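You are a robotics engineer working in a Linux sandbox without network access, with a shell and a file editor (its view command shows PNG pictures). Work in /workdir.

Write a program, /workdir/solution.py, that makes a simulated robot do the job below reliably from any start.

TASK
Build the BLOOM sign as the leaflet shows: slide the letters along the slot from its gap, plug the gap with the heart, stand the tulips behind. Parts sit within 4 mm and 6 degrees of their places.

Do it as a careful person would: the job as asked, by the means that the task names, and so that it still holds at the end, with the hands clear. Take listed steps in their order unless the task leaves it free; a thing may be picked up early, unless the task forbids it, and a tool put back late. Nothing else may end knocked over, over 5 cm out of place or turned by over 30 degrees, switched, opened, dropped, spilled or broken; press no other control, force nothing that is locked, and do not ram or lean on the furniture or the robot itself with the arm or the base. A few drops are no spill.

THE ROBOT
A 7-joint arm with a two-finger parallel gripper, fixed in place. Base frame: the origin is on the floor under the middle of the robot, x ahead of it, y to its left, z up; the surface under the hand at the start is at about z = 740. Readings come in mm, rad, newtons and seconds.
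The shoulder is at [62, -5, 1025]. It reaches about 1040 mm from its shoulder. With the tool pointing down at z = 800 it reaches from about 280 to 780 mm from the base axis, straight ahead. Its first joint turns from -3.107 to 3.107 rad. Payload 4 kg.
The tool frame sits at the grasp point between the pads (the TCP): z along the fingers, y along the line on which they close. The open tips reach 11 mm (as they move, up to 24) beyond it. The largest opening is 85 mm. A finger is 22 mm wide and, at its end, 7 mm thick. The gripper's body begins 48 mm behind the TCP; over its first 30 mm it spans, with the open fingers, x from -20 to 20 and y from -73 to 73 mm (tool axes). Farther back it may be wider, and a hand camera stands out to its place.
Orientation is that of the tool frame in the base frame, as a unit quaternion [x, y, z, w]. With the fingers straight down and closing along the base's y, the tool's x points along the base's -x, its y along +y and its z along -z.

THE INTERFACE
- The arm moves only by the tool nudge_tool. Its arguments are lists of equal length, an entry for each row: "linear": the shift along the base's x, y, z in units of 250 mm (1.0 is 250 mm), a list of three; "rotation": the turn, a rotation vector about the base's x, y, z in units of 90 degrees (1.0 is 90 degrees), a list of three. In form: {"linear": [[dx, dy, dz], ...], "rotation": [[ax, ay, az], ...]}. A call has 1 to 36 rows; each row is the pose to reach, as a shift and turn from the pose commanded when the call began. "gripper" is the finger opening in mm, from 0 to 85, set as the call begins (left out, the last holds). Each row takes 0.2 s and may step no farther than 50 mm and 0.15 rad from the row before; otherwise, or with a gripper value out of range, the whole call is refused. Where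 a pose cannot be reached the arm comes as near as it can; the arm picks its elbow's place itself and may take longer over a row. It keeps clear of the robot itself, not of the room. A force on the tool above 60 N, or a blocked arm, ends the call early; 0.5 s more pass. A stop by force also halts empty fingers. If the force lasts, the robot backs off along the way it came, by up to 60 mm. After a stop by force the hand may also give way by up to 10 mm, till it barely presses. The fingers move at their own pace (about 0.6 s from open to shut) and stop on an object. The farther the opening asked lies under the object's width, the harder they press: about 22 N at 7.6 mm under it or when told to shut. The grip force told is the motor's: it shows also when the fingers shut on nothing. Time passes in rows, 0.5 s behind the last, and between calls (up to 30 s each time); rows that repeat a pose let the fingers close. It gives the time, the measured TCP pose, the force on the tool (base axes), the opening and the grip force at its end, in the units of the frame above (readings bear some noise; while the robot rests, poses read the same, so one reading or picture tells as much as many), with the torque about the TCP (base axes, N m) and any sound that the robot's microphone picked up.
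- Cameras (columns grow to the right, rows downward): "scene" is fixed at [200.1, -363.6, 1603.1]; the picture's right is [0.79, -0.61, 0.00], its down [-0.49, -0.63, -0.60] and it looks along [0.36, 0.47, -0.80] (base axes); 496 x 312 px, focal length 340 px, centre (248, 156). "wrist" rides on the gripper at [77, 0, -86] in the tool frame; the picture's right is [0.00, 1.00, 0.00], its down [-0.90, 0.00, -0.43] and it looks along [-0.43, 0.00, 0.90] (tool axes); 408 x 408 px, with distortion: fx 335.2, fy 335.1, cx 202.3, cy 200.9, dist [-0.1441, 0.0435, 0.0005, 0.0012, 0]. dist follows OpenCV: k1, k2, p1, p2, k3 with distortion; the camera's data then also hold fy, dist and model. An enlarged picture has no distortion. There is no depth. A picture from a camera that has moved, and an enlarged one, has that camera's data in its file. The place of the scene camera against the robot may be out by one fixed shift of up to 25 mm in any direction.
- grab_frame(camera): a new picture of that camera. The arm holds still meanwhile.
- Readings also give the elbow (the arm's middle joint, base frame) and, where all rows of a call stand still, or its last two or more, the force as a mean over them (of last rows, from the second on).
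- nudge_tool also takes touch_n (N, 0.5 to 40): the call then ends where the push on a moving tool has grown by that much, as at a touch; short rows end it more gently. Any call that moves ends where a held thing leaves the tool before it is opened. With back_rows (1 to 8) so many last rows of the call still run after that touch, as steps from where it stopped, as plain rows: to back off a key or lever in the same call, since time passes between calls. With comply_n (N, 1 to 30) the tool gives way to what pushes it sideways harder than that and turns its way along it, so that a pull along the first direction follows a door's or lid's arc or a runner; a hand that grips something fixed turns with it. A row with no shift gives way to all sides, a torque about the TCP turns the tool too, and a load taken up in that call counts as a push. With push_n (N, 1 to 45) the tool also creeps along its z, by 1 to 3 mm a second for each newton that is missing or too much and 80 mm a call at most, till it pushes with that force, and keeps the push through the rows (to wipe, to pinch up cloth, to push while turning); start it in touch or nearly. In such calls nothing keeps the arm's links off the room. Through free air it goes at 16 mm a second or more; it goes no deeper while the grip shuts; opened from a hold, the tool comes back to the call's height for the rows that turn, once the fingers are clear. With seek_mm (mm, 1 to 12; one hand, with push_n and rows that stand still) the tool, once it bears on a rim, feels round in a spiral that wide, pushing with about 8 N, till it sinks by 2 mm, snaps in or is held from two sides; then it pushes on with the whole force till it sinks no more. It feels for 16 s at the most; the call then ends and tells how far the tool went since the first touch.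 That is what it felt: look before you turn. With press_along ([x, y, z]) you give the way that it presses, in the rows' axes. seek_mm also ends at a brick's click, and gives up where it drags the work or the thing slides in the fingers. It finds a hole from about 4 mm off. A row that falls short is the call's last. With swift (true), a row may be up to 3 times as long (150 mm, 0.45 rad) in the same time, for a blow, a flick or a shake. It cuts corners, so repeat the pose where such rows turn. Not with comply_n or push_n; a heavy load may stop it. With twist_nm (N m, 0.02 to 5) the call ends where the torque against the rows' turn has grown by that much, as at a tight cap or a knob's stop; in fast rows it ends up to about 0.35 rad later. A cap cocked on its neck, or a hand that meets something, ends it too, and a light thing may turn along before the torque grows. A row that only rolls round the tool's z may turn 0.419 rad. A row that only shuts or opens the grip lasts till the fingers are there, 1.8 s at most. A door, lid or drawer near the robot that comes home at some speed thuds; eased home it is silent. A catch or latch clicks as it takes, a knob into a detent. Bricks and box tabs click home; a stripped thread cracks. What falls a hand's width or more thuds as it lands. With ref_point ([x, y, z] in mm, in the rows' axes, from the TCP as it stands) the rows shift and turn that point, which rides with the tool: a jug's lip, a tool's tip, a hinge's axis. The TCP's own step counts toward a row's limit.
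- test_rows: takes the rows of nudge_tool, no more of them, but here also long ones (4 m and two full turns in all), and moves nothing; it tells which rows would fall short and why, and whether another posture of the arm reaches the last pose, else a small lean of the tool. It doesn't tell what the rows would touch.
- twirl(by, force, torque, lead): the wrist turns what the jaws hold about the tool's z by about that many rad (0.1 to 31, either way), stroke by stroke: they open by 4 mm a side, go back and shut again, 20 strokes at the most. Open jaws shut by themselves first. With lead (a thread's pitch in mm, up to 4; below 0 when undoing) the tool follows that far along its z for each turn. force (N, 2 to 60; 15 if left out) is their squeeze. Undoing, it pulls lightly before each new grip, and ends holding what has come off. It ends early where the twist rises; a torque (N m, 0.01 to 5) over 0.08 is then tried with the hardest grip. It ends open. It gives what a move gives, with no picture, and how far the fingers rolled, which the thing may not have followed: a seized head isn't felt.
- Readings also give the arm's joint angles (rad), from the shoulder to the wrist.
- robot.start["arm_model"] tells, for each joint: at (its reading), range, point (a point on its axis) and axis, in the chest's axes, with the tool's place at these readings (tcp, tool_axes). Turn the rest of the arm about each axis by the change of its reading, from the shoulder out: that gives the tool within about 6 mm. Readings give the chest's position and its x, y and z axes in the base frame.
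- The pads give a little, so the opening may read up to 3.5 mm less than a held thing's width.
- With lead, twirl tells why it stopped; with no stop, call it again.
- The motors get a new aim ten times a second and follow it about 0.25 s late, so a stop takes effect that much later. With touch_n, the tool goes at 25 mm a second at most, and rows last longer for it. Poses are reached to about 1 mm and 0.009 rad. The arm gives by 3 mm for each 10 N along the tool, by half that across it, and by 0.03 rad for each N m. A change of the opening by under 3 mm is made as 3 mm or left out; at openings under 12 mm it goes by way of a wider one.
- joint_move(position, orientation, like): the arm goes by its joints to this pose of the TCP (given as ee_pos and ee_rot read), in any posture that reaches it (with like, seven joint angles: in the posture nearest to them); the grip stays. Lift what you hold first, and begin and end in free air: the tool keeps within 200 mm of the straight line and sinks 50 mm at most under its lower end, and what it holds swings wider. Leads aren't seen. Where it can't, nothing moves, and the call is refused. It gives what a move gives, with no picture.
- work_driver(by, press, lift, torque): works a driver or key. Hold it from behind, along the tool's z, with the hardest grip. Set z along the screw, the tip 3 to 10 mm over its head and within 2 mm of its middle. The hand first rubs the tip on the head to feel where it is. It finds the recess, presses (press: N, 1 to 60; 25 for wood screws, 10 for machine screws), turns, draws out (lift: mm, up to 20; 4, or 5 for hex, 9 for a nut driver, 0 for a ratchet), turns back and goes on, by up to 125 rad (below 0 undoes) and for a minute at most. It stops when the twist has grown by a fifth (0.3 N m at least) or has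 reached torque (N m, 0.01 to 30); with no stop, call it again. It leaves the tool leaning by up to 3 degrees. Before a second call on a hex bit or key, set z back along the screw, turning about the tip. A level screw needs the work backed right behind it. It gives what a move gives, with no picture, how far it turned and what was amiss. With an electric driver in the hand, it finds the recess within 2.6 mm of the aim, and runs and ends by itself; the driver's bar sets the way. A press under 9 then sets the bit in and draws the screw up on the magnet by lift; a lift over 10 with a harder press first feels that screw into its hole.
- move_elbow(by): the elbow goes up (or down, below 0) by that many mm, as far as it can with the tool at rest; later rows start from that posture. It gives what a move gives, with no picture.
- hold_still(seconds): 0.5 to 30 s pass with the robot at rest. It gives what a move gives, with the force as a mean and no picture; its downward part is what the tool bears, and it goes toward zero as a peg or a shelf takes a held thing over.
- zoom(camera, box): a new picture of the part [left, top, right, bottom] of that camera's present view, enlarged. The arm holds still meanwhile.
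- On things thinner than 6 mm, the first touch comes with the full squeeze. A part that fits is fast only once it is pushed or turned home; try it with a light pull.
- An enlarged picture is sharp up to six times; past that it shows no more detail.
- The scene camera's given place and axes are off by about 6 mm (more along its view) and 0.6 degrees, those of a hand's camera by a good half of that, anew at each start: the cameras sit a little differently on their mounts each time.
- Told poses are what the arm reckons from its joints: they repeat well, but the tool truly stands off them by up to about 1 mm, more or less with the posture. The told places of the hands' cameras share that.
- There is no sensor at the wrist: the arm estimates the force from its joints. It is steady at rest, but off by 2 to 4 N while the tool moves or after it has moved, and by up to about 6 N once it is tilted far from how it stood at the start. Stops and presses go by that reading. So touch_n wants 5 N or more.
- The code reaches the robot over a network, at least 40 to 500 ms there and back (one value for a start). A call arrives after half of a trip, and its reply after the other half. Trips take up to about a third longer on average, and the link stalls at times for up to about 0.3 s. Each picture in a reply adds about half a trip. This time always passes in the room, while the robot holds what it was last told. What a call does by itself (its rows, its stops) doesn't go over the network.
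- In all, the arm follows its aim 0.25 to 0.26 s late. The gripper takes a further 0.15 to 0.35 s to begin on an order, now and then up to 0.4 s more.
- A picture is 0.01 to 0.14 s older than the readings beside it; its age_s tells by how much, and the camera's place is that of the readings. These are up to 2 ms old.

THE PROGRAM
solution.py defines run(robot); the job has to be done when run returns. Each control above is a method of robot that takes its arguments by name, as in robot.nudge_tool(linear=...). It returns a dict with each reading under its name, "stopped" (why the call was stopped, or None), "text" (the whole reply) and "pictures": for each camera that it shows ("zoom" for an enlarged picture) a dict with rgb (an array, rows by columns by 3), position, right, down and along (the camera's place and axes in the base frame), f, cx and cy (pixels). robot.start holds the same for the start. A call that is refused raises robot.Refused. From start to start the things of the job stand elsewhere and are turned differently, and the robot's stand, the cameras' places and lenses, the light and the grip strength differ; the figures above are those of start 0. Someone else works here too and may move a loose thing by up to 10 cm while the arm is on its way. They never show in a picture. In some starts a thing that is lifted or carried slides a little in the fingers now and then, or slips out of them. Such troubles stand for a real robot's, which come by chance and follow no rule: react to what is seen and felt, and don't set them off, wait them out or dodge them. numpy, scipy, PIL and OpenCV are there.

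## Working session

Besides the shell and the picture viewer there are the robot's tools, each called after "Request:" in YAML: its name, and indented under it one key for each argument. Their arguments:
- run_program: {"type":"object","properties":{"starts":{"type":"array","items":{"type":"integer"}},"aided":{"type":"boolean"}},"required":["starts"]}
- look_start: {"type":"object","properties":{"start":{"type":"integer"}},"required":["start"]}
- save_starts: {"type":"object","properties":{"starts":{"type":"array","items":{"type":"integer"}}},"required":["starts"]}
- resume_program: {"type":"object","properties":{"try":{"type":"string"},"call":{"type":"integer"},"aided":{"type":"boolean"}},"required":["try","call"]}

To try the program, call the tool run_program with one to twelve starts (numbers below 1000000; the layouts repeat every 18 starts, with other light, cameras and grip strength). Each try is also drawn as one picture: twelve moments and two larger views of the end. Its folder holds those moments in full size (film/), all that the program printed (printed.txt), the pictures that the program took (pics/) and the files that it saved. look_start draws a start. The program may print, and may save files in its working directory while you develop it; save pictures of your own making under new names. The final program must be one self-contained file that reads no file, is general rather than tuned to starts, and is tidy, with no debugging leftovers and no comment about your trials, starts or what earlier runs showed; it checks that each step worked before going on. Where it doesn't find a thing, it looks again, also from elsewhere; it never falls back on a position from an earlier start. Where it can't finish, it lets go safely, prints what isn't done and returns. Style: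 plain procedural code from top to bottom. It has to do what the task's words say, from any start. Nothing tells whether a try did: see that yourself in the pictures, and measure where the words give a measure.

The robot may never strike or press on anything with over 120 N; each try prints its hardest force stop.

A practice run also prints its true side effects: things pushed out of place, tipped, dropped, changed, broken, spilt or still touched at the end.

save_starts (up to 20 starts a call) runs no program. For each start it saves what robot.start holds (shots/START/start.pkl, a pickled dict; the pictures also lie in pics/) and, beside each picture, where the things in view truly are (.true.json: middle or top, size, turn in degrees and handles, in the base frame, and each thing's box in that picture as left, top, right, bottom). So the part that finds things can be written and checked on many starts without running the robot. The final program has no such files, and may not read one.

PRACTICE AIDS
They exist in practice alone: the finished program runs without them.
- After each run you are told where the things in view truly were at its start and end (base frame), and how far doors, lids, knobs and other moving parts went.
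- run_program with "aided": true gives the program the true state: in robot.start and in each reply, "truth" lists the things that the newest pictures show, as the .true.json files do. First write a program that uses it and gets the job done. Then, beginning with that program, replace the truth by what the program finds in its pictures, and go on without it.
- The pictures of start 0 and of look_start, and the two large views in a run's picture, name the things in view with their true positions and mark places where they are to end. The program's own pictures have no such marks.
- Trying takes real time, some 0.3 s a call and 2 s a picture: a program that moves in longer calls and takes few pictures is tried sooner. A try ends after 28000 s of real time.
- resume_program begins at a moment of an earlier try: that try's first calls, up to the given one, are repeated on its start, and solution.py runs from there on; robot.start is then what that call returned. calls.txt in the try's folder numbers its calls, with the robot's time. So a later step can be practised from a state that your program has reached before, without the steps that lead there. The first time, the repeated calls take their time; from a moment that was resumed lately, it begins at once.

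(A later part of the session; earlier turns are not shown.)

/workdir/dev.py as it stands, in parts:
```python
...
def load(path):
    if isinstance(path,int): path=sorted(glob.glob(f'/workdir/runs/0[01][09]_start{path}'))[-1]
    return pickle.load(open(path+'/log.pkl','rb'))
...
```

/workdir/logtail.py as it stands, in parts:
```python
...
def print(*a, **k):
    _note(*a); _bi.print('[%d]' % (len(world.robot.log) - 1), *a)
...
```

```bash
cd /workdir; cat src/60_plan.py src/70_act.py
```

```text
# ---------------------------------------------------------------- choosing grips

def make_grip(point, axes, depth, width, spare, cost, final=False):
    """A grip in the part's frame, with the fingertips `depth` beyond the point. `final` ones suit the plinth."""
    tips = FINGERTIP + finger_advance(width)
    return SimpleNamespace(tool=pose(point + axes[:, 2] * (depth - tips), axes), point=np.array(point, float),
                           width=width, opening=min(width + 2 * spare, 85), cost=cost, final=final)


def block_grips(shape):
    """By the faces, or by the ends of the foot, which serves to stand a fallen one up."""
    grips = []
    point = np.array([-8.0 if shape.kind == "L" else 0.0, 0, 42 if shape.kind == "heart" else 50])
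    for side in (0, 180):
        for tilt in (0, 12, -12, 24, -24, 36, -36, 50, -50, 70, -70, 90, -90):
            axes = turn("YZ", tilt, side) @ POINT_DOWN
            grips += [make_grip(point, axes, 16, THICKNESS, spare, abs(tilt) / 8 + (12 - spare) / 3, abs(tilt) < 40)
                      for spare in (12, 7)]
        for tilt in (40, -40, 50, -50, 70, -70, 94, -94, 135, -135, 180):
            axes = turn("XZ", tilt, side + 90) @ POINT_DOWN
            grips += [make_grip(np.array([0, 0, 12.0]), axes, depth, shape.length, 7, 6 - depth / 2)
                      for depth in (2, 7)]
    return grips


def tulip_grips():
    """By the head with the stem in view of the camera, or across it to lay it elsewhere."""
    head = np.array([0, 0, HEAD_AT])
    grips = [make_grip(head, tool_axes(0, -tilt), depth, 31, spare, abs(tilt - 24) / 10 + (15 - depth) / 6
                       + (9 - spare) / 3, True) for tilt in (16, 24, 31, 38) for depth in (15, 7) for spare in (9, 5)]
    for side in (0, 180):
        for lean in (-24, -12, -6, 0, 6, 12, 24):
            axes, cost = tool_axes(0, -84 - lean) @ turn("z", side), abs(lean) / 12
            grips += [make_grip(head, axes, depth, 31, spare, cost + (9 - spare) / 3 + (9 - depth) / 2)
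                      for depth, spare in ((9, 8), (9, 4), (5, 2.5))]
            for height in (82, 68, 54, 43, 33, 23):
                depth = 1 + height / 14 - abs(lean) / 10
                grips += [make_grip(np.array([0, 0, height]), axes, depth, 8, spare,
                                    cost + (82 - height) / 16 + (9 - spare) / 2.5) for spare in (9, 4) if depth > 1.3]
    return grips


def grips_of(shape):
    return tulip_grips() if shape.kind == "tulip" else block_grips(shape)


def upturned(frame):
    """A tulip's pose, rolled about its stem so that its x points as far up as it can."""
    side = unit(np.cross(frame[:3, 2], UP + (1e-6, 0, 0)))
    return pose(frame[:3, 3], np.column_stack([np.cross(side, frame[:3, 2]), side, frame[:3, 2]]))


def rolls(frame, step=10):
    return np.array([frame @ pose(axes=turn("z", roll)) for roll in range(0, 360, step)])


def effort(tools, grip, boxes):
    """How awkward it is to grip or let go at each of these tool poses; infinite where it can't be done."""
    cost = np.full(len(tools), np.inf)
    backed = tools @ pose((0, 0, -HOVER))
    able = np.flatnonzero((tools[:, 2, 2] < -0.55) & reachable(tools) & reachable(backed)
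                          & reachable(shifted(tools, 30 * UP)))
    shut, spread = hand_balls(grip.width), hand_balls(grip.opening)
    low = (ball_centres(tools, shut)[..., 2] - shut[:, 3]).min(1) - world.table
    able = able[low[able] > 0.4]
    if len(able):
        tools = tools[able]
        boxes = [b for b in boxes if distance_to([b], tools[:, :3, 3]).min() < 330]
        sweep = [(tools @ pose((0, 0, -back)), spread) for back in (0, 20, 50)]
        sweep += [(shifted(tools, rise * UP), shut) for rise in (0, 35)]
        free = np.min([clearance(poses, balls + np.outer(balls[:, 3] > 5, (0, 0, 0, 2)), boxes)
                       for poses, balls in sweep], axis=0)
        stretch, _, roll = posture(tools)
        strain = np.maximum(stretch - 690, 0) / 20 + np.maximum(np.abs(roll) - 2.2, 0) * 2 + 2 * (1 + tools[:, 2, 2])
        tight = 0.1 * np.maximum(10 - free, 0) ** 2 + 3 * np.maximum(1.7 - low[able], 0)
        cost[able] = np.where(free > 0.5, tight + strain, np.inf)
        for failed in world.failed_grips:
            cost[able] += 6 * (np.abs((tools - failed) * (50, 50, 50, 1)).max((1, 2)) < 8)
    return cost


def in_sight(eyes, target, boxes):
    """Whether the straight lines from the eyes to the target pass all the boxes."""
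    lines = target + (eyes[:, None] - target) * np.linspace(0.15, 1, 30)[:, None]
    return distance_to(boxes, lines).min(1) > 4


def cheapest(tools, costs):
    return costs.min(), tools[costs.argmin()]


def pick_up_option(part, grip, boxes):
    """The cost and the tool pose for taking a part with this grip."""
    if part.shape.kind == "tulip":
        tools = rolls(upturned(part.pose)) @ grip.tool
        return cheapest(tools, effort(tools, grip, boxes) + grip.cost + 12 * np.abs(tools[:, 2, 1]))
    leans = np.array([0, 5, -5, 10, -10, 15, -15] if grip.final else [0])
    tools = np.array([part.pose @ turned_about(grip.point, turn("x", lean)) @ grip.tool for lean in leans])
    return cheapest(tools, effort(tools, grip, boxes) + grip.cost + np.abs(leans) / 2)


def put_in_option(part, home, grip, boxes):
    """The cost and the tool pose for putting a part into the plinth with this grip."""
    if not grip.final:
        return np.inf, None
    if part.shape.kind == "tulip":
        tools = rolls(world.plinth @ home, 5) @ grip.tool
        eyes = tools[:, :3, :3] @ CAMERA_AT + tools[:, :3, 3] + HOLE_DEPTH * UP
        seen = in_sight(eyes, apply(world.plinth @ home, HOLE_DEPTH * UP), boxes)
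        return cheapest(tools, effort(tools, grip, boxes) + np.where(seen, 0, np.inf))
    facings = rolls(pose(), 180 if part.name in ("O", "heart") else 360)
    at_gap, at_end = (world.plinth @ frame @ facings @ grip.tool for frame in (GAP, home))
    hidden = (part.name == "heart") * (at_gap[:, :3, 0] @ world.plinth[:3, 0] < 0)
    return cheapest(at_gap, np.maximum(effort(at_gap, grip, boxes), effort(at_end, grip, boxes)) + 2 * hidden)


def bareness(spot):
    """The share of bare table that the overview shows around a spot."""
    disc = np.array([[turn("z", angle)[0] * radius for angle in range(0, 360, 30)] for radius in (20, 50, 75)])
    return agreement(world.overview, "table", np.append(spot[:2], world.table) + disc)[0].mean()


def parking_places(shape, rests, boxes):
    """Poses on the bare table before the plinth where the part may be set down for a new grip."""
    spots = [apply(world.plinth, (x, y, -PLINTH_SIZE[2])) for y in (-125, -165) for x in range(-280, 281, 70)]
    spots = [spot for spot in spots if bareness(spot) > 0.6]
    spots.sort(key=lambda spot: np.linalg.norm(spot - world.plinth[:3, 3]) - 3 * min(distance_to(boxes, spot), 110))
    frames = []
    for spot in spots[:5]:
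        for axes in (turn("z", yaw) @ rest for rest in rests for yaw in range(0, 360, 30)):
            middle = axes @ (shape.middle - shape.points.mean(0))
            frames.append(resting(shape, axes, spot + middle, world.table))
    return np.array([frame for frame in frames if clearance([frame], shape.balls, boxes)[0] > 18]).reshape(-1, 4, 4)


def plan(part, home):
    """The first move of the cheapest way to the part's home, straight or by way of new grips on the table."""
    boxes, grips = things(part), grips_of(part.shape)
    take_costs, takes = zip(*[pick_up_option(part, grip, boxes) for grip in grips])
    put_costs, puts = zip(*[put_in_option(part, home, grip, boxes) for grip in grips])
    grip_costs, onward = np.array([grip.cost for grip in grips]), np.array(put_costs)
    i = np.argmin(onward + take_costs)
    best = SimpleNamespace(cost=onward[i] + take_costs[i], grip=grips[i], take=takes[i], put=puts[i], parks=False)
    places = parking_places(part.shape, part.shape.rests[:3], boxes) if best.cost > REGRIP_COST else []
    if len(places):
        table = np.array([effort(places @ grip.tool, grip, boxes) for grip in grips])
        for _ in range(2):
            via = table + (table + (onward + grip_costs)[:, None]).min(0) + REGRIP_COST
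            onward = via.min(1)
            i = np.argmin(onward + take_costs)
            if onward[i] + take_costs[i] < best.cost:
                best = SimpleNamespace(cost=onward[i] + take_costs[i], grip=grips[i], take=takes[i],
                                       put=places[via[i].argmin()] @ grips[i].tool, parks=True)
    return best


def plan_drag(part):
    """The tool pose that has the shut fingertips on top of a part, and the shift that draws it most into the open.

    Ways that have failed before are shunned, and so are those across the slot if the part has caught in it.
    """
    boxes, balls = things(part), part.shape.balls
    line = centre_of(part) + np.outer(np.arange(60), UP)
    top = line[distance_to([box(part.pose, *piece) for piece in part.shape.boxes], line) < 0][-1]
    grips = [make_grip(top, tool_axes(side, pitch), 0, 0, 0, abs(pitch) / 10)
             for side in range(0, 360, 20) for pitch in (0, 12, -12, 25, -25, 38, -38, 52)]
    tools = np.array([grip.tool for grip in grips])
    at_start = effort(tools, grips[0], boxes) + [grip.cost for grip in grips]
    fallen = shifted(part.pose, (world.table - apply(part.pose, part.shape.points)[:, 2].min()) * UP)
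    slot = box(world.plinth, (0, SLOT_Y, 0), (-2 * SLOT_END, THICKNESS + 4, 6))
    barred = [way for start, way in world.drags if np.linalg.norm(start - top) < 12]
    ways = rolls(world.plinth, 20)[:, :3, 0]
    if np.sum(distance_to([slot], apply(part.pose, part.shape.points)) < 0) > 2:
        barred += [world.plinth[:3, 1], -world.plinth[:3, 1]]
    best = np.inf, None, None
    for way, shift in ((way, length * way) for way in ways for length in (22, 40, 70, 110)):
        free = clearance([shifted(part.pose, shift * f) for f in np.linspace(0, 1, 10)], balls, boxes)
        jam = max(min(free[0], 4) - 2 - free.min(), 0)
        if jam < 8:
            costs = at_start + 10 * jam + sum(effort(shifted(tools, shift * f), grips[0], boxes) for f in (0.5, 1))
            radius = np.linalg.norm((top + shift - world.shoulder)[:2])
            costs += max(abs(radius - 530) - 130, 0) / 3 + np.linalg.norm(shift) / 10 - 40 * bareness(top + shift)
            costs -= min(clearance([shifted(fallen, shift)], balls, boxes)[0], 60)
            costs -= min(clearance([shifted(part.pose, shift)], balls, boxes[len(world.furniture):])[0], 45) / 2
            costs += sum(120 * max(way @ other, 0) for other in barred)
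            if costs.min() < best[0]:
                best = *cheapest(tools, costs), shift
    if best[1] is None:
        raise Setback(f"no room to grip the {part.name}")
    world.drags.append((top, unit(best[2])))
    return best[1:]


# ---------------------------------------------------------------- handling the parts

def holding():
    return world.held is not None and world.reading["gripper_width"] > 3.5


def check_hold():
    if not holding():
        raise Setback(f"the {world.held.name} has left the fingers")


def held_pose():
    return tool_pose() @ world.in_hand


def ways_of(part):
    if part.shape.kind == "tulip":
        return tulip_ways(part.pose)
    return SLIDING if part.pose[2, 2] > 0.9999 else FREELY


def between_pads(frame, grip):
    """A part's pose in the tool frame once the pads have squared and centred it."""
    point = apply(frame, grip.point)
    if grip.width < 2 * HEAD_RADIUS - 4 or grip.width > 2 * HEAD_RADIUS + 4:
        frame = turned_about(point, spin(spin_between(frame[:3, :3] @ grip.tool[:3, 1], np.eye(3)[1]))) @ frame
    return shifted(frame, (0, -point[1], 0))


def take_hold(part, grip, tool, views):
    """Goes over the part, sees that it is still there, comes down and shuts the fingers."""
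    if part.shape.kind == "tulip":
        part.pose = tool @ np.linalg.inv(grip.tool)
    travel(tool @ pose((0, 0, -HOVER)), grip.opening)
    view = look()
    hide_others([view], part)
    before, views = part.pose, showing(views + [view], centre_of(part))
    after = refine(views, part.shape, before, ways_of(part), 1.0)[1]
    alone = refine([view], only(part.shape), after, SLIDING[:2], 3.0, 0.3)[1]
    if not filled([view], part.shape, after, 0.78 - lenience()) or np.linalg.norm((alone - after)[:3, 3]) > 4:
        raise Setback(f"the {part.name} has been moved")
    part.pose, tool = after, after @ np.linalg.inv(before) @ tool
    move(tool @ pose((0, 0, -HOVER + 15)))
    world.failed_grips.append(tool)
    if not move(tool, 20, touch_n=10):
        raise Setback(f"the hand met something on its way to the {part.name}")
    move_by(0.6 * (tool - tool_pose())[:3, 3])
    if not -5 < set_fingers(0) - grip.width < 3:
        set_fingers(grip.opening)
        raise Setback(f"the {part.name} is not rightly between the fingers")
    world.failed_grips.pop()
    world.held, world.grip = part, grip
    world.in_hand = between_pads(np.linalg.inv(tool_pose()) @ part.pose, grip)


def lift():
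    rose = move_by(35 * UP, 15, touch_n=15)
    check_hold()
    if not rose:
        raise Setback(f"the {world.held.name} does not come up")


def sight_load():
    """Measures in a picture how the held part lies between the pads. Returns how far it has slid or swung."""
    shape, view, tool = world.held.shape, look(), tool_pose()
    red, green, _ = cv2.split(view.rgb * world.gains)
    view.masks["pale"] = ((green > 0.8 * red) & (red > 0.95 * green) & (red > 70)).astype(np.float32)
    view.range, is_tulip = 120.0, shape.kind == "tulip"
    view.free |= sum(colour_mask(view, colour) for colour in shape.layers) > 0 if is_tulip else 1
    hide_others([view], world.held)
    across, pads = tool[:3, 1], apply(tool @ np.linalg.inv(world.grip.tool), world.grip.point)
    down, athwart = unit(across * across[2] - UP), np.cross(across, held_pose()[:3, 2])

    def fit(angles, leans, turns):
        frames = [shifted(turned_about(pads, spin(across * angle) @ spin(athwart * lean)) @ held_pose(), slide * down)
                  for angle in np.radians(angles) for lean in np.radians(leans) for slide in (0, 8, 16, 24)]
        frame = max(frames, key=lambda frame: score([view], shape, frame))
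        return refine([view], shape, frame, np.vstack([shifts_along(across, down)] + turns), 3, 0.1, pads)

    if is_tulip:
        leans, turns = range(-8, 9, 4), [turns_about(across, athwart)]
        frame = clearly_better(fit([0], leans, [turns[0][1:]]), fit(range(0, 360, 8), leans, turns))[1]
        if world.grip.final:
            frame = refine([view], only(shape, "green"), frame, turns[0], 3, 0.1, apply(frame, shape.middle))[1]
    else:
        best = clearly_better(fit([0], [0], []), fit(range(0, 360, 8), [0], [turns_about(across)]), 0.025)
        frame = clearly_better(best, refine([view], shape, best[1], FREELY, 8, 0.3))[1]
    change = apply(frame, shape.points) - apply(held_pose(), shape.points)
    world.in_hand = np.linalg.inv(tool) @ frame
    return np.linalg.norm(change, axis=1).max()


def tool_for(frame):
    """The tool pose that has the held part at this pose."""
    return frame @ np.linalg.inv(world.in_hand)


def can_put(frame):
    return np.isfinite(effort(tool_for(frame)[None], world.grip, things())[0])


def hover_over(frame, height):
    """Carries the held part to so high over a pose, as it now lies in the fingers. Returns whether it can go there."""
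    travel(shifted(tool_for(frame), height * UP))
    for _ in range(3):
        slip = sight_load()
        if not can_put(frame):
            break
        move(shifted(tool_for(frame), height * UP), 15)
        check_hold()
        if slip < 10:
            return True
    return False


def let_go():
    """Opens the fingers and draws them back."""
    world.held.pose, world.held = held_pose(), None
    set_fingers(world.grip.opening)
    move(tool_pose() @ pose((0, 0, -HOVER)), 25)


def set_down(frame):
    """Sets the held part on the table at this pose, or as it hangs if it has swung too far in the fingers."""
    hover_over(frame, world.table + load_reach() + 16 - tool_for(frame)[2, 3])
    hand = hand_balls(world.grip.width)
    hand_height = (ball_centres([tool_pose()], hand)[0, :, 2] - hand[:, 3]).min() - world.table
    load_height = apply(held_pose(), world.held.shape.points)[:, 2].min() - world.table
    move_by(-min(load_height + 12, hand_height - 1.5) * UP, 8, touch_n=6)
    check_hold()
    let_go()


def drag_clear(part):
    """Presses a fingertip lightly on a part that has no room for a grip, and draws it into the open."""
    tool, shift = plan_drag(part)
    travel(tool @ pose((0, 0, -HOVER)), 0)
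    move(tool @ pose((0, 0, -15)), 20, touch_n=10)
    move_by(-25 * UP + 15 * tool[:3, 2] * (1, 1, 0), 5, touch_n=5)
    move_by(shift, 4, push_n=7, press_along=[0, 0, -1])
    move_by(15 * UP, 15)
    move(tool_pose() @ pose((0, 0, -HOVER)), 25)
    take_stock(survey_pictures(bearing(world.plinth[:3, 3])))


def lower_into(goal, depth):
    """Lowers the held part to the goal, which lies so deep in the plinth. Returns how far it stays short."""
    move(shifted(tool_for(goal), (depth + 9) * UP), 15)
    for height in np.linspace(6, 3, 8):
        move_by((goal[:3, 3] + (depth + height) * UP - held_pose()[:3, 3]) * (0.6, 0.6, 1))
        if np.linalg.norm((goal - held_pose())[:2, 3]) < 0.4:
            break
    move_by((goal[2, 3] - 6 - held_pose()[2, 3]) * UP, 5, touch_n=6)
    check_hold()
    return held_pose()[2, 3] - goal[2, 3]


def feel_into(goal, force):
    """Lets the arm feel for the opening from the rim. Returns how far the part stays short."""
    follow([tool_pose()], push_n=force, seek_mm=3.0, press_along=[0, 0, -1])
    check_hold()
    return held_pose()[2, 3] - goal[2, 3]


def sight_tip(view):
    """Measures where the held tulip's tip is, in an enlarged picture that has the plinth's wood behind it."""
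    pixel, view.range = project(view, held_pose()[:3, 3])
    view.free = cv2.circle(0 * view.free, pixel.astype(int), int(10 * view.focal[0] / view.range), 1, -1)
    red, green, _ = cv2.split(view.rgb * world.gains)
    view.masks = {"green": (green > 0.9 * red).astype(np.float32)}
    frame = refine([view], world.held.shape, held_pose(), tulip_ways(held_pose())[3:], 1.5, 0.05)[1]
    world.in_hand = np.linalg.inv(tool_pose()) @ frame


def drop_in(tool):
    """Takes the held letter or heart down through the gap to the floor of the slot."""
    goal = world.plinth @ GAP @ pose(axes=turn("z", 180 * (in_plinth(tool @ world.in_hand)[0, 0] < 0)))
    for _ in range(3):
        if not hover_over(goal, SLOT_DEPTH + 30 + SLIP) or (world.in_hand @ world.grip.tool)[:3, :3].trace() < 2.85:
            raise Setback(f"the {world.held.name} has swung too far in the fingers")
        if lower_into(goal, SLOT_DEPTH) < 7 or feel_into(goal, 14) < 7:
            return
        move_by(25 * UP, 15)
    raise Setback(f"the {world.held.name} does not go into the gap")


def slide_home(home):
    """Slides the held letter along the slot till it meets the end or the letter before it."""
    along = world.plinth[:3, 0]
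    for _ in range(3):
        set_fingers(THICKNESS + 12)
        set_fingers(0)
        check_hold()
        left = in_plinth(held_pose())[0, 3] - home[0, 3]
        if left < 12 or move_by(-along * (left - 10), 20, touch_n=12):
            move_by(-along * (in_plinth(held_pose())[0, 3] - home[0, 3] + 8), 4, touch_n=7)
            if in_plinth(held_pose())[0, 3] - home[0, 3] < 5:
                return
    raise Setback(f"the {world.held.name} sticks in the slot")


def plant(tool, home):
    """Stands the held tulip in its hole, steering the tip of its stem by the wrist camera."""
    home = home @ pose(axes=turn("z", heading(in_plinth(tool @ world.in_hand)[:3, 0])))

    def look_at_tip():
        return look_closely(np.array([held_pose()[:3, 3], apply(world.plinth @ home, HOLE_DEPTH * UP)]), 25)

    for _ in range(3):
        if not hover_over(world.plinth @ home, HOLE_DEPTH + 40):
            break
        move_by(-20 * UP, 15)
        view = look_at_tip()
        update_plinth([view])
        for _ in range(4):
            sight_tip(view)
            short = lower_into(world.plinth @ home, HOLE_DEPTH)
            if short < 4:
                return
            if short > HOLE_DEPTH - 4:
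                world.in_hand = world.in_hand @ pose((0, 0, world.plinth[2, 3] - held_pose()[2, 3]))
            move_by((world.plinth[2, 3] + 4 - held_pose()[2, 3]) * UP)
            view = look_at_tip()
    raise Setback(f"the {world.held.name} tulip does not go into its hole")


def confirm(part, home):
    """Sees from above that a part that was just let go stands at its home."""
    view = look()
    update_plinth([view])
    hide_others([view], part)
    shape, frame = only(part.shape), world.plinth @ home
    frame = pose(frame[:3, 3], frame[:3, :3] @ turn("z", 180 * (in_plinth(part.pose)[0, 0] < 0)))
    part.pose = refine(showing([view], apply(frame, shape.middle)), shape, frame, SLIDING[:2], 2.0)[1]
    limit = 7.0 if part.shape.kind == "tulip" else 3.0
    if not filled([view], shape, part.pose) or np.linalg.norm((part.pose - frame)[:3, 3]) > limit:
        raise Setback(f"the {part.name} does not stand at its place")
    part.pose, part.placed, part.home, world.setbacks = frame, True, home, 0


def at_home(part, home):
    """Whether a part's measured pose is that of its home."""
    frame = np.linalg.inv(home) @ in_plinth(part.pose)
    if part.shape.kind == "tulip":
        return np.linalg.norm(frame[:2, 3]) < 4 and abs(frame[2, 3]) < 3 and frame[2, 2] > 0.995
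    facing = abs(frame[0, 0]) if part.name in ("O", "heart") else frame[0, 0]
    return np.linalg.norm(frame[:3, 3]) < 2.5 and facing > 0.995 and frame[2, 2] > 0.995


def in_slot(part):
    x, y, z = in_plinth(part.pose)[:3, 3]
    return part.name in WORD and abs(x) < GAP_X + 8 and abs(y - SLOT_Y) < 4 and z < -SLOT_DEPTH / 2


def work_on(part, home, only_park=False):
    """One pick and place that brings a part to its home or nearer to it."""
    untwist_arm()
    views = inspect(part)
    if views is None:
        return
    if at_home(part, home):
        part.placed, part.home = True, home
        return
    if in_slot(part):
        boxes = things(part)
        options = [(pick_up_option(part, grip, boxes), grip) for grip in grips_of(part.shape) if grip.final]
        (_, tool), grip = min(options, key=lambda option: option[0][0])
        take_hold(part, grip, tool, views)
    else:
        step = plan(part, home)
        if not np.isfinite(step.cost):
            return drag_clear(part)
        if only_park and not step.parks:
            return
        take_hold(part, step.grip, step.take, views)
        lift()
        if step.parks:
            return set_down(step.put @ np.linalg.inv(step.grip.tool))
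        if part.shape.kind == "tulip":
            plant(step.put, home)
        else:
            drop_in(step.put)
    if part.name in WORD:
        slide_home(home)
    let_go()
    confirm(part, home)
```

```bash
cd /workdir; cat src/80_run.py; echo ------; cat hooks.py; echo -----; cat logtail.py; echo -----; cat mkres.py; echo ----; cat mkres2.py; echo ----; cat rp.py; echo ---; cat mont.py
```

```text
# ---------------------------------------------------------------- the job

def open_places():
    return [(name, home) for name, home in HOMES if not any(part.placed and part.home is home for part in world.parts)]


def loose(name):
    parts = [part for part in world.parts if part.name == name and not part.placed and part.pose is not None]
    if not parts:
        raise Setback(f"the {name} is not seen")
    return parts


def free_hemmed_in_tulips():
    """Moves away those lying tulips that the finished letters would leave too little room to grip."""
    for name, home in HOMES[-len(TULIPS):]:
        for part in [part for part in world.parts if part.name == name and part.pose is not None]:
            if abs(part.pose[2, 2]) > 0.7 or world.parts[len(WORD)].placed:
                continue
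            now, parts = plan(part, home), world.parts
            world.parts = [SimpleNamespace(shape=SHAPES[other], pose=world.plinth @ place)
                           for other, place in HOMES if other != name]
            later, world.parts = plan(part, home), parts
            if now.parks and now.cost + 3 < later.cost:
                work_on(part, home, only_park=True)


def next_step():
    """The letters go in reading order, then the heart, then the tulips, the easiest first."""
    places = open_places()
    due = places if places[0][0] in TULIPS else places[:1]
    options = [(part, home) for name, home in due for part in loose(name)]
    if len(options) > 1:
        options.sort(key=lambda option: -100 if in_slot(option[0]) else plan(*option).cost)
    work_on(*options[0])


def free_the_hand():
    """Sets down what the hand holds, or just draws the hand back from the things."""
    if holding() and in_slot(SimpleNamespace(name=world.held.name, pose=held_pose())):
        let_go()
    elif holding():
        move_by(40 * UP, 15, touch_n=15)
        boxes, shape = things(), world.held.shape
        for rests in (shape.rests[:3], [turn("y", -65)], [held_pose()[:3, :3]]):
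            places = parking_places(shape, rests, boxes)
            costs = effort(tool_for(places), world.grip, boxes)
            if np.isfinite(costs).any():
                return set_down(places[costs.argmin()])
        raise Setback(f"no place to set the {world.held.name} down")
    else:
        world.held = None
        if tool_pose()[2, 3] < world.table + TULIP_LENGTH + 30:
            set_fingers(max(world.reading["gripper_width"], 24))
            move(tool_pose() @ pose((0, 0, -HOVER)), 25)


def start_world(robot):
    joints = np.array(robot.start["arm_model"]["point"])
    world.robot, world.reading = robot, robot.start
    world.shoulder = np.array(robot.start["chest position"]) + (joints[0, 0], joints[0, 1], joints[1, 2])
    world.table, world.camera_fix, world.held, world.overview = TABLE_GUESS, np.eye(4), None, None
    world.parts = [SimpleNamespace(name=name, shape=SHAPES[name], pose=None, placed=False) for name, _ in HOMES]
    world.failed_grips, world.drags, world.setbacks = [], [], 0


def check_sign():
    """Withdraws the hand and sees that every part is still in its place."""
    view = look_from_above(bearing(world.plinth[:3, 3]), 450, 33)
    for part in world.parts:
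        part.placed = filled([view], part.shape, part.pose, 0.6 - lenience())
    if open_places():
        raise Setback("the sign is not whole")


def out_of_time():
    return world.reading["time_s"] > TIME_LIMIT


def build():
    """Looks over the table and does what is left of the job."""
    free_the_hand()
    untwist_arm()
    world.reading = world.robot.move_elbow(by=300)
    take_stock(survey_pictures(bearing(world.plinth[:3, 3])) if world.overview else find_sign())
    free_hemmed_in_tulips()
    while open_places():
        if out_of_time():
            raise Setback("the work does not get on")
        next_step()
    check_sign()


def run(robot):
    start_world(robot)
    while world.setbacks < PATIENCE and not out_of_time():
        try:
            build()
            print("The sign is built.")
            return
        except (Setback, robot.Refused) as setback:
            print("Setback:", setback)
            world.setbacks += 1
    try:
        free_the_hand()
    except (Setback, robot.Refused) as setback:
        print("Setback:", setback)
    print("Not done:", ", ".join(name for name, _ in open_places()) or "the last check")


------


# ---- development hooks
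import time as _tm
def angle_between(first, second):
    return np.degrees(np.arccos(np.clip(np.dot(unit(first), unit(second)), -1, 1)))
_NAMES={'B':'sign letter b','L':'sign letter l','O':'sign letter o','M':'sign letter m','heart':'heart block','red':'red wooden tulip','yellow':'yellow wooden tulip','purple':'purple wooden tulip'}
def _cmp(p,frame=None):
    frame=p.pose if frame is None else frame
    T=[t for q in world.robot.log[-3:] for t in q.get('truth') or [] if t['name']==_NAMES[p.name]][::-1]
    if frame is None or not T: return ''
    h={'heart':30.75,'O':41.5}.get(p.name,72 if p.shape.kind=='tulip' else 42); c=apply(frame,[0,0,h])
    T=[t for t in world.robot.log[-1].get('truth') or [] if t['name']==_NAMES[p.name]] or T
    t=min(T,key=lambda t:np.linalg.norm(c-t['centre'])); m=180 if p.name in('O','heart') else 360
    return f"err{(c-t['centre']).round(1).tolist()} tilt {angle_between(frame[:3,2],UP):.1f}/{t['tilt']}"+('' if p.shape.kind=='tulip' else f" dyaw {(heading(frame[:3,0])-t['yaw']+m/2)%m-m/2:.1f}")
_notes=[]
def _note(*a): _notes.append(' '.join(str(x) for x in a))
_snaps=[]
def _snap(name,a):
    import copy
    w={k:v for k,v in vars(world).items() if k not in('robot','overview','reading')}
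    w['parts']=[SimpleNamespace(**{k:v for k,v in vars(p).items() if k not in('shape',)}) for p in world.parts]
    ix=lambda p: next((i for i,q in enumerate(world.parts) if q is p),None)
    w['held']=ix(world.held)
    _snaps.append((len(world.robot.log),name,copy.deepcopy(w),ix(a[0]) if a else None))
def _hook(name,after):
    f=globals()[name]
    def g(*a,**k):
        old=getattr(world,'tag',''); world.tag=name; before=getattr(world,'in_hand',None); pl=getattr(world,'plinth',None)
        if name in('sight_load','inspect','take_hold','take_stock','confirm','sight_tip'): _snap(name,a)
        try: r=f(*a,**k)
        finally: world.tag=old
        world._before=before; world._pl=pl
        s=after(r,*a,**k)
        if s: _note(f'[{len(world.robot.log)-1}]',name,s)
        return r
    globals()[name]=g
_r=lambda x,n=1: np.round(x,n).tolist()
def _big(p,frame=None,lim=2.5):
    s=_cmp(p,frame)
    import re
    e=re.findall(r'-?\d+\.?\d*',s)
    return s if e and (max(abs(float(x)) for x in e[:3])>lim or abs(float(e[3])-float(e[4]))>2) else ''
_hook('inspect',lambda r,p: _big(p) and f"{p.name} {_cmp(p)}")
_hook('take_hold',lambda r,p,g,t,v: f"{p.name} w {world.reading['gripper_width']} s {g.point[2]:.0f} tilt {angle_between(t[:3,2],-UP):.0f}")
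_hook('lower_into',lambda r,g,d: abs(r)>1.5 and f"short {r:.1f} F {world.reading['force']}")
_hook('feel_into',lambda r,g,d: f"short {r:.1f}")
_hook('sight_load',lambda r: (_big(world.held,held_pose()) or np.abs(world.in_hand-world._before)[:3,3].max()>4) and f"{world.held.name} moved {_r((world.in_hand-world._before)[:3,3],1)} turned {np.degrees(Rotation.from_matrix(world.in_hand[:3,:3]@world._before[:3,:3].T).magnitude()):.0f} {_cmp(world.held,held_pose())}")
_hook('sight_tip',lambda r,v: np.abs(world.in_hand-world._before)[:3,3].max()>3 and f"moved {_r((world.in_hand-world._before)[:3,3],1)} {_cmp(world.held,held_pose())}")
_hook('slide_home',lambda r,h: np.abs(in_plinth(held_pose())[:3,3]-h[:3,3]).max()>2 and f"end {_r(in_plinth(held_pose())[:3,3]-h[:3,3])}")
_hook('confirm',lambda r,p,h: _big(p) and f"{p.name} {_cmp(p)}")
_hook('take_stock',lambda r,v: ' '.join(p.name+('*' if p.placed else '?' if p.pose is None else '') for p in world.parts))
_hook('survey_pictures',lambda r,*a: len(a)>1 and 'search')
_hook('set_down',lambda r,a: 'ok')
_hook('plan_drag',lambda r,p: f'{p.name} {_r(r[1],0)} {_r(r[0][:3,2],2)}')
_hook('drag_clear',lambda r,a: '')
-----


# ---- development logging
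import pickle as _pk, time as _tm, traceback as _tb, builtins as _bi
def print(*a, **k):
    _note(*a); _bi.print('[%d]' % (len(world.robot.log) - 1), *a)
class _Log:
    def __init__(s, robot):
        s._r = robot; s.start = robot.start; s.Refused = robot.Refused; s.log = []; s._keep('start', {}, robot.start)
    def _keep(s, name, kw, r):
        q = dict(r); q['call'] = name; q['kw'] = kw; q['tag'] = getattr(world, 'tag', '')
        q['pictures'] = {k: dict(p, rgb=cv2.imencode('.png', p['rgb'])[1]) for k, p in r.get('pictures', {}).items()}
        s.log.append(q)
    def __getattr__(s, name):
        f = getattr(s._r, name)
        def call(**kw):
            r = f(**kw); s._keep(name, kw, r); tag = getattr(world, 'tag', '')
            st = r.get('stopped') or ('SHORT' if 'out of reach' in r.get('text', '') and name != 'move_elbow' else '')
            if st and not ('as was asked' in st and tag in ('lower_into', 'slide_home', 'set_down', 'drag_clear')) and tag != 'feel_into':
                print(tag, st[:70], r['ee_pos'])
            if 'heard' in r.get('text', ''): print(tag, r.get('heard'))
            return r
        return call
_run = run
def run(robot):
    log = _Log(robot); t = _tm.time(); c = _tm.process_time()
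    try:
        _run(log)
    except Exception:
        print(_tb.format_exc()[-500:])
    last = {t['name']: t for q in log.log for t in q.get('truth') or []}
    print('rims', sum('lower_into' in n for n in _notes), 'parks', sum('set_down' in n and 'ok' in n for n in _notes), 'tilts', [last[_NAMES[n]]['tilt'] for n in TULIPS if _NAMES[n] in last], 'real', round(_tm.time() - t))
    open('notes.txt', 'w').write('\n'.join(_notes) + '\n')
    _pk.dump(_snaps, open('snaps.pkl', 'wb'))
    _pk.dump(log.log, open('log.pkl', 'wb'))
-----
import sys,pickle,os,base64
run,call=sys.argv[1],int(sys.argv[2]); S=pickle.load(open(f'/workdir/runs/{run}/snaps.pkl','rb'))
sn=[s for s in S if s[0]<=call+1][-1]; os.system('sh mk.sh')
open('solution.py','a').write(f'''
import base64
_sw=start_world
def start_world(robot):
    _sw(robot); vars(world).update(_pk.loads(base64.b64decode({base64.b64encode(pickle.dumps(sn[2]))!r})))
    for p in world.parts:
        p.shape=SHAPES[p.name]
        if p.placed: p.home=next(h for n,h in HOMES if n==p.name and np.allclose(h,p.home))
    world.held=None; world.overview=[None]
''')
print(sn[0],sn[1])
----
import sys,pickle,os,base64
S=pickle.load(open('/workdir/runs/022_start18/snaps.pkl','rb')); sn=[s for s in S if s[1]=='inspect'][4]; os.system('sh mk.sh')
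open('solution.py','a').write(f'''
import base64
_sw=start_world
def start_world(robot):
    _sw(robot); vars(world).update(_pk.loads(base64.b64decode({base64.b64encode(pickle.dumps(sn[2]))!r})))
    for p in world.parts:
        p.shape=SHAPES[p.name]
        if p.placed: p.home=next(h for n,h in HOMES if n==p.name and np.allclose(h,p.home))
    world.held=None; world.overview=[None]
''')
----
import sys,glob,pickle,os,cv2
path='/workdir/runs/'+sys.argv[1]; LOG=pickle.load(open(path+'/log.pkl','rb'))
exec(''.join(open(f).read() for f in sorted(glob.glob('/workdir/src/*.py'))+['/workdir/hooks.py','/workdir/logtail.py']))
def dec(q): return dict(q,pictures={k:dict(p,rgb=cv2.imdecode(p['rgb'],1)) for k,p in q['pictures'].items()})
class Fake:
    class Refused(Exception): pass
    start=dec(LOG[0]); i=0
    def __getattr__(s,name):
        def call(**kw):
            s.i+=1; q=LOG[s.i]; assert q['call']==name,(s.i,name,q['call']); return dec(q)
        return call
os.makedirs('/tmp/rp'+sys.argv[1],exist_ok=True); os.chdir('/tmp/rp'+sys.argv[1]); run(Fake()); os.system(f'cp snaps.pkl {path}/')
---
import pickle,cv2,numpy as np,json
for g in range(3):
    ims=[]
    for s in range(g*6,g*6+6):
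        d=pickle.load(open(f'shots/{s}/start.pkl','rb'))
        im=d['pictures']['scene']['rgb'][:,:,::-1].copy()
        im=cv2.resize(im,(868,546),interpolation=cv2.INTER_CUBIC)
        cv2.putText(im,str(s),(5,25),0,1,(0,0,255),2)
        ims.append(im)
    cv2.imwrite(f'v/m{g}.png',np.vstack([np.hstack(ims[i:i+2]) for i in range(0,6,2)]))
for s in range(18):
    d=pickle.load(open(f'shots/{s}/start.pkl','rb'))
    p=d['pictures']['scene']
    print('==',s,d['ee_pos'],d['ee_rot'],p['position'],p['f'],p['rgb'].shape,d['pictures']['wrist']['f'],d['pictures']['wrist']['rgb'].shape)
    T=list({(t['name'],tuple(t['centre'])):t for c in ('scene','wrist') for t in json.load(open(f'shots/{s}/pics/000_{c}.true.json'))['things']}.values())
    if not [t for t in T if 'plinth' in t['name']]: print(T); continue
    P=[t for t in T if 'plinth' in t['name']][0]
    a=np.radians(P['yaw']);R=np.array([[np.cos(a),np.sin(a)],[-np.sin(a),np.cos(a)]])
    print('  plinth',P['centre'],P['yaw'],P['size'], 'r',np.hypot(*P['centre'][:2]).round(), 'az',np.degrees(np.arctan2(P['centre'][1],P['centre'][0])).round())
    o=[]
    for t in T:
        if t is P: continue
        q=R@(np.array(t['centre'][:2])-P['centre'][:2])
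        o.append('%s(%d,%d,%d|%d,%d r%d)'%(t['name'].replace('sign letter ','').replace(' wooden tulip','').replace(' block',''),q[0],q[1],t['centre'][2]-P['foot_top_z'][0],(t['yaw']-P['yaw']+180)%360-180,t['tilt'],np.hypot(*t['centre'][:2])))
    print('  ',' '.join(o))
```

```bash
cd /workdir; python - <<'E'
import cv2,numpy as np
d='runs/027_start116/pics/'
names=['208_zoom','210_zoom','212_wrist','246_zoom','248_zoom','251_wrist','281_zoom','283_zoom','286_wrist','517_zoom','519_zoom','522_wrist']
ims=[]
for n in names:
    im=cv2.resize(cv2.imread(d+n+'.png'),(400,400),interpolation=cv2.INTER_AREA); cv2.putText(im,n,(5,20),0,.6,(0,255,255),1); ims.append(im)
cv2.imwrite('v/f116.png',np.hstack([np.vstack(ims[i:i+3]) for i in range(0,12,3)]))
E
sed -n 1,5p runs/027_start116/calls.txt; sed -n 185,262p runs/027_start116/calls.txt | cut -c1-160; cat runs/027_start116/pics/251_wrist.json
```

```text
1 1.0 s move_elbow
2 1.2 s grab_frame
3 9.2 s nudge_tool
4 9.5 s grab_frame
5 11.8 s nudge_tool
185 428.1 s nudge_tool
186 430.9 s nudge_tool
187 432.2 s move_elbow
188 437.2 s nudge_tool
189 437.5 s grab_frame
190 439.9 s nudge_tool
191 440.1 s grab_frame
192 442.4 s nudge_tool
193 442.7 s grab_frame
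194 445.0 s nudge_tool
195 445.3 s grab_frame
196 447.8 s nudge_tool
197 448.1 s grab_frame
198 450.4 s nudge_tool
199 450.6 s grab_frame
200 453.1 s nudge_tool
201 453.4 s grab_frame
202 455.7 s nudge_tool
203 456.0 s grab_frame
204 458.4 s nudge_tool
205 458.6 s grab_frame
206 460.9 s nudge_tool
207 461.2 s grab_frame
208 463.6 s nudge_tool
209 463.9 s grab_frame
210 496.7 s nudge_tool
211 497.1 s zoom
212 502.1 s nudge_tool
213 502.3 s zoom
214 518.6 s nudge_tool
215 520.4 s nudge_tool
216 520.7 s grab_frame
217 522.0 s nudge_tool
218 523.6 s nudge_tool
219 524.7 s move_elbow
220 530.5 s nudge_tool
221 530.8 s grab_frame
222 533.1 s nudge_tool
223 533.4 s grab_frame
224 535.7 s nudge_tool
225 536.0 s grab_frame
226 538.3 s nudge_tool
227 538.6 s grab_frame
228 541.0 s nudge_tool
229 541.3 s grab_frame
230 543.7 s nudge_tool
231 544.0 s grab_frame
232 546.3 s nudge_tool
233 546.6 s grab_frame
234 548.9 s nudge_tool
235 549.2 s grab_frame
236 551.6 s nudge_tool
237 551.8 s grab_frame
238 554.2 s nudge_tool
239 554.5 s grab_frame
240 556.8 s nudge_tool
241 557.1 s grab_frame
242 588.9 s nudge_tool
243 589.2 s zoom
244 594.1 s nudge_tool
245 594.4 s zoom
246 609.4 s nudge_tool
247 611.1 s nudge_tool
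248 611.5 s grab_frame
249 612.7 s nudge_tool
250 614.3 s nudge_tool
251 615.4 s move_elbow
252 621.2 s nudge_tool
253 621.5 s grab_frame
254 623.8 s nudge_tool
255 624.1 s grab_frame
256 626.4 s nudge_tool
257 626.7 s grab_frame
258 629.0 s nudge_tool
259 629.3 s grab_frame
260 631.6 s nudge_tool
261 631.9 s grab_frame
262 634.3 s nudge_tool
{"position": [594.3, 303.9, 847.6], "right": [-0.982, 0.1888, 0.0025], "down": [0.0846, 0.4276, 0.9], "along": [0.169, 0.884, -0.4358], "f": 335.2, "cx": 202.3, "cy": 200.9, "fy": 335.1, "dist": [-0.1441, 0.0435, 0.0005, 0.0012, 0], "model": "radial", "age_s": 0.044}
```

View /workdir/v/f116.png

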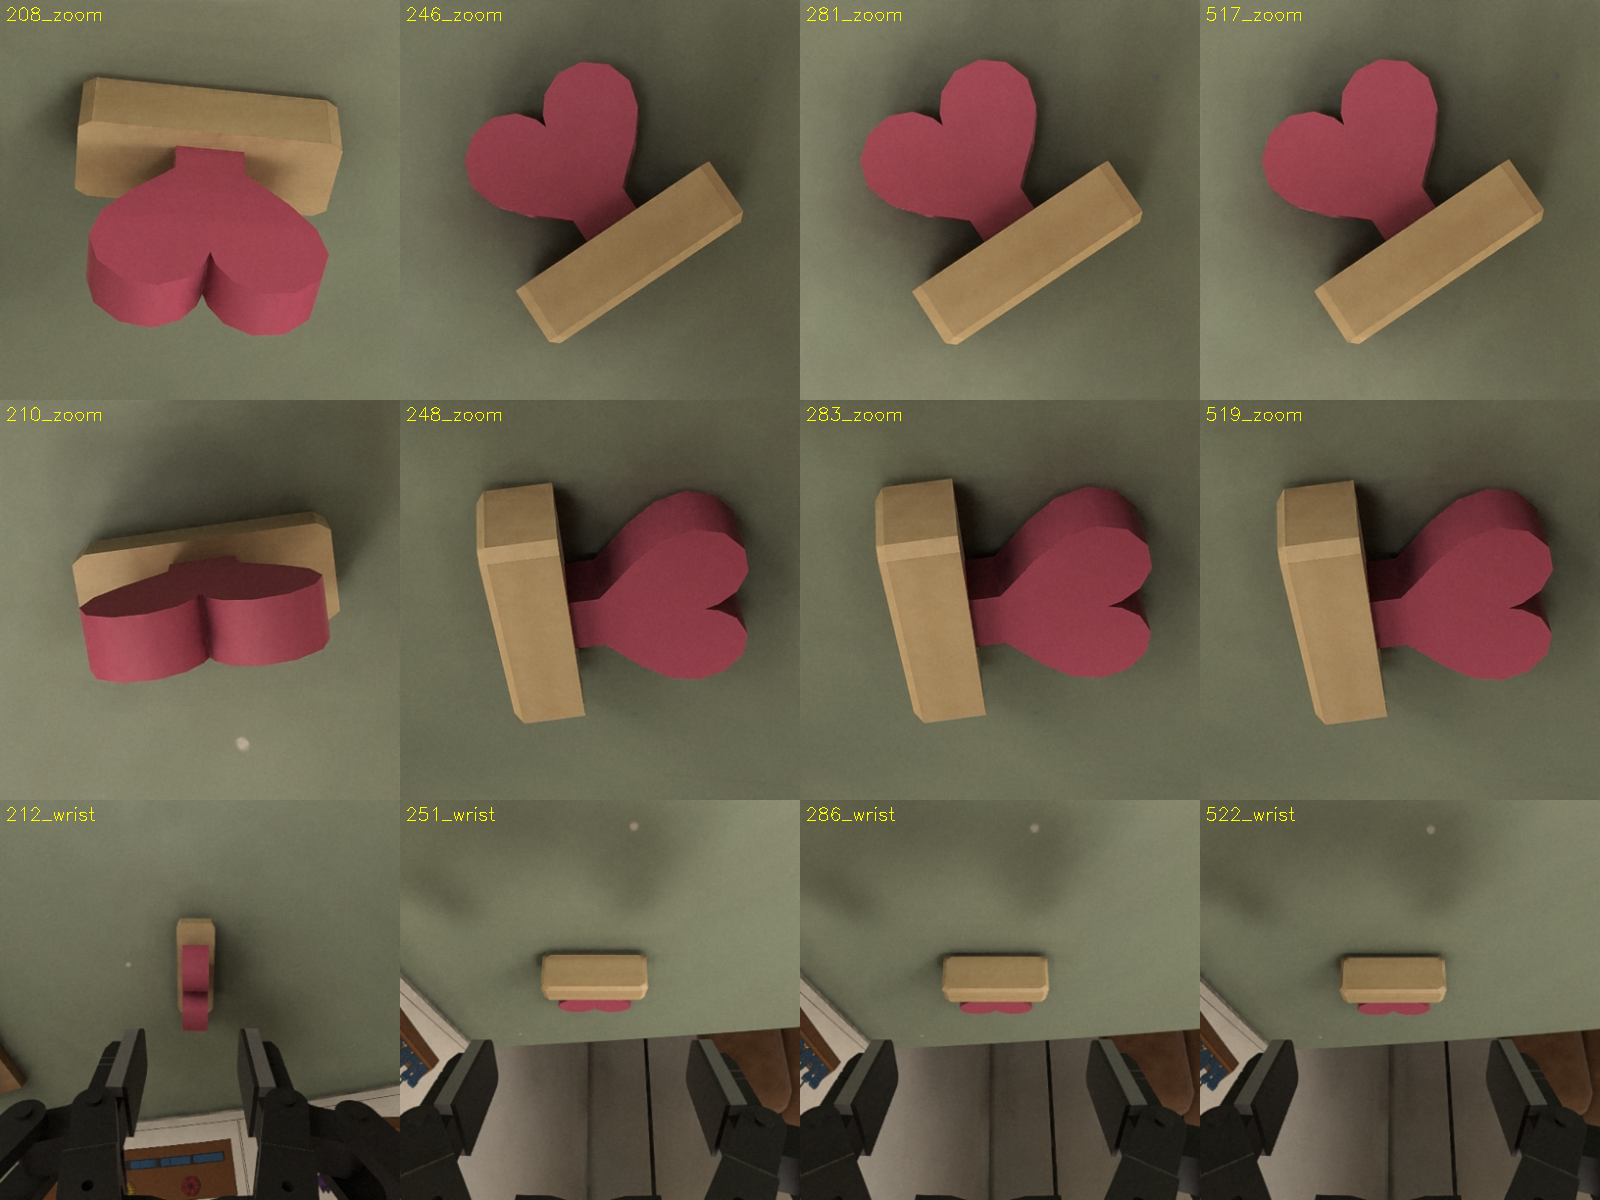

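```bash
cd /workdir; cat > sheet.py <<'E'
import cv2,numpy as np,sys,glob,os,json
run=sys.argv[1]; lo,hi=int(sys.argv[2]),int(sys.argv[3])
ims=[]
for f in sorted(glob.glob(f'runs/{run}/pics/*.png')):
    n=os.path.basename(f)[:-4]; k=int(n[:3])
    j=json.load(open(f[:-4]+'.json'))
    if lo<=k<=hi and 'scene' not in n and (j['position'][2]<1135 or 'zoom' in n):
        im=cv2.resize(cv2.imread(f),(220,220),interpolation=cv2.INTER_AREA); cv2.putText(im,n,(5,15),0,.5,(0,255,255),1); ims.append(im)
while len(ims)%8: ims.append(np.zeros((220,220,3),np.uint8))
cv2.imwrite('v/sheet_%s.png'%run[-3:],np.vstack([np.hstack(ims[i:i+8]) for i in range(0,len(ims),8)]))
print(len(ims))
E
python sheet.py 026_start111 45 330; python sheet.py 026_start105 215 999; python sheet.py 026_start103 215 999;  python sheet.py 027_start114 100 260
```

```text
40
32
40
24
```

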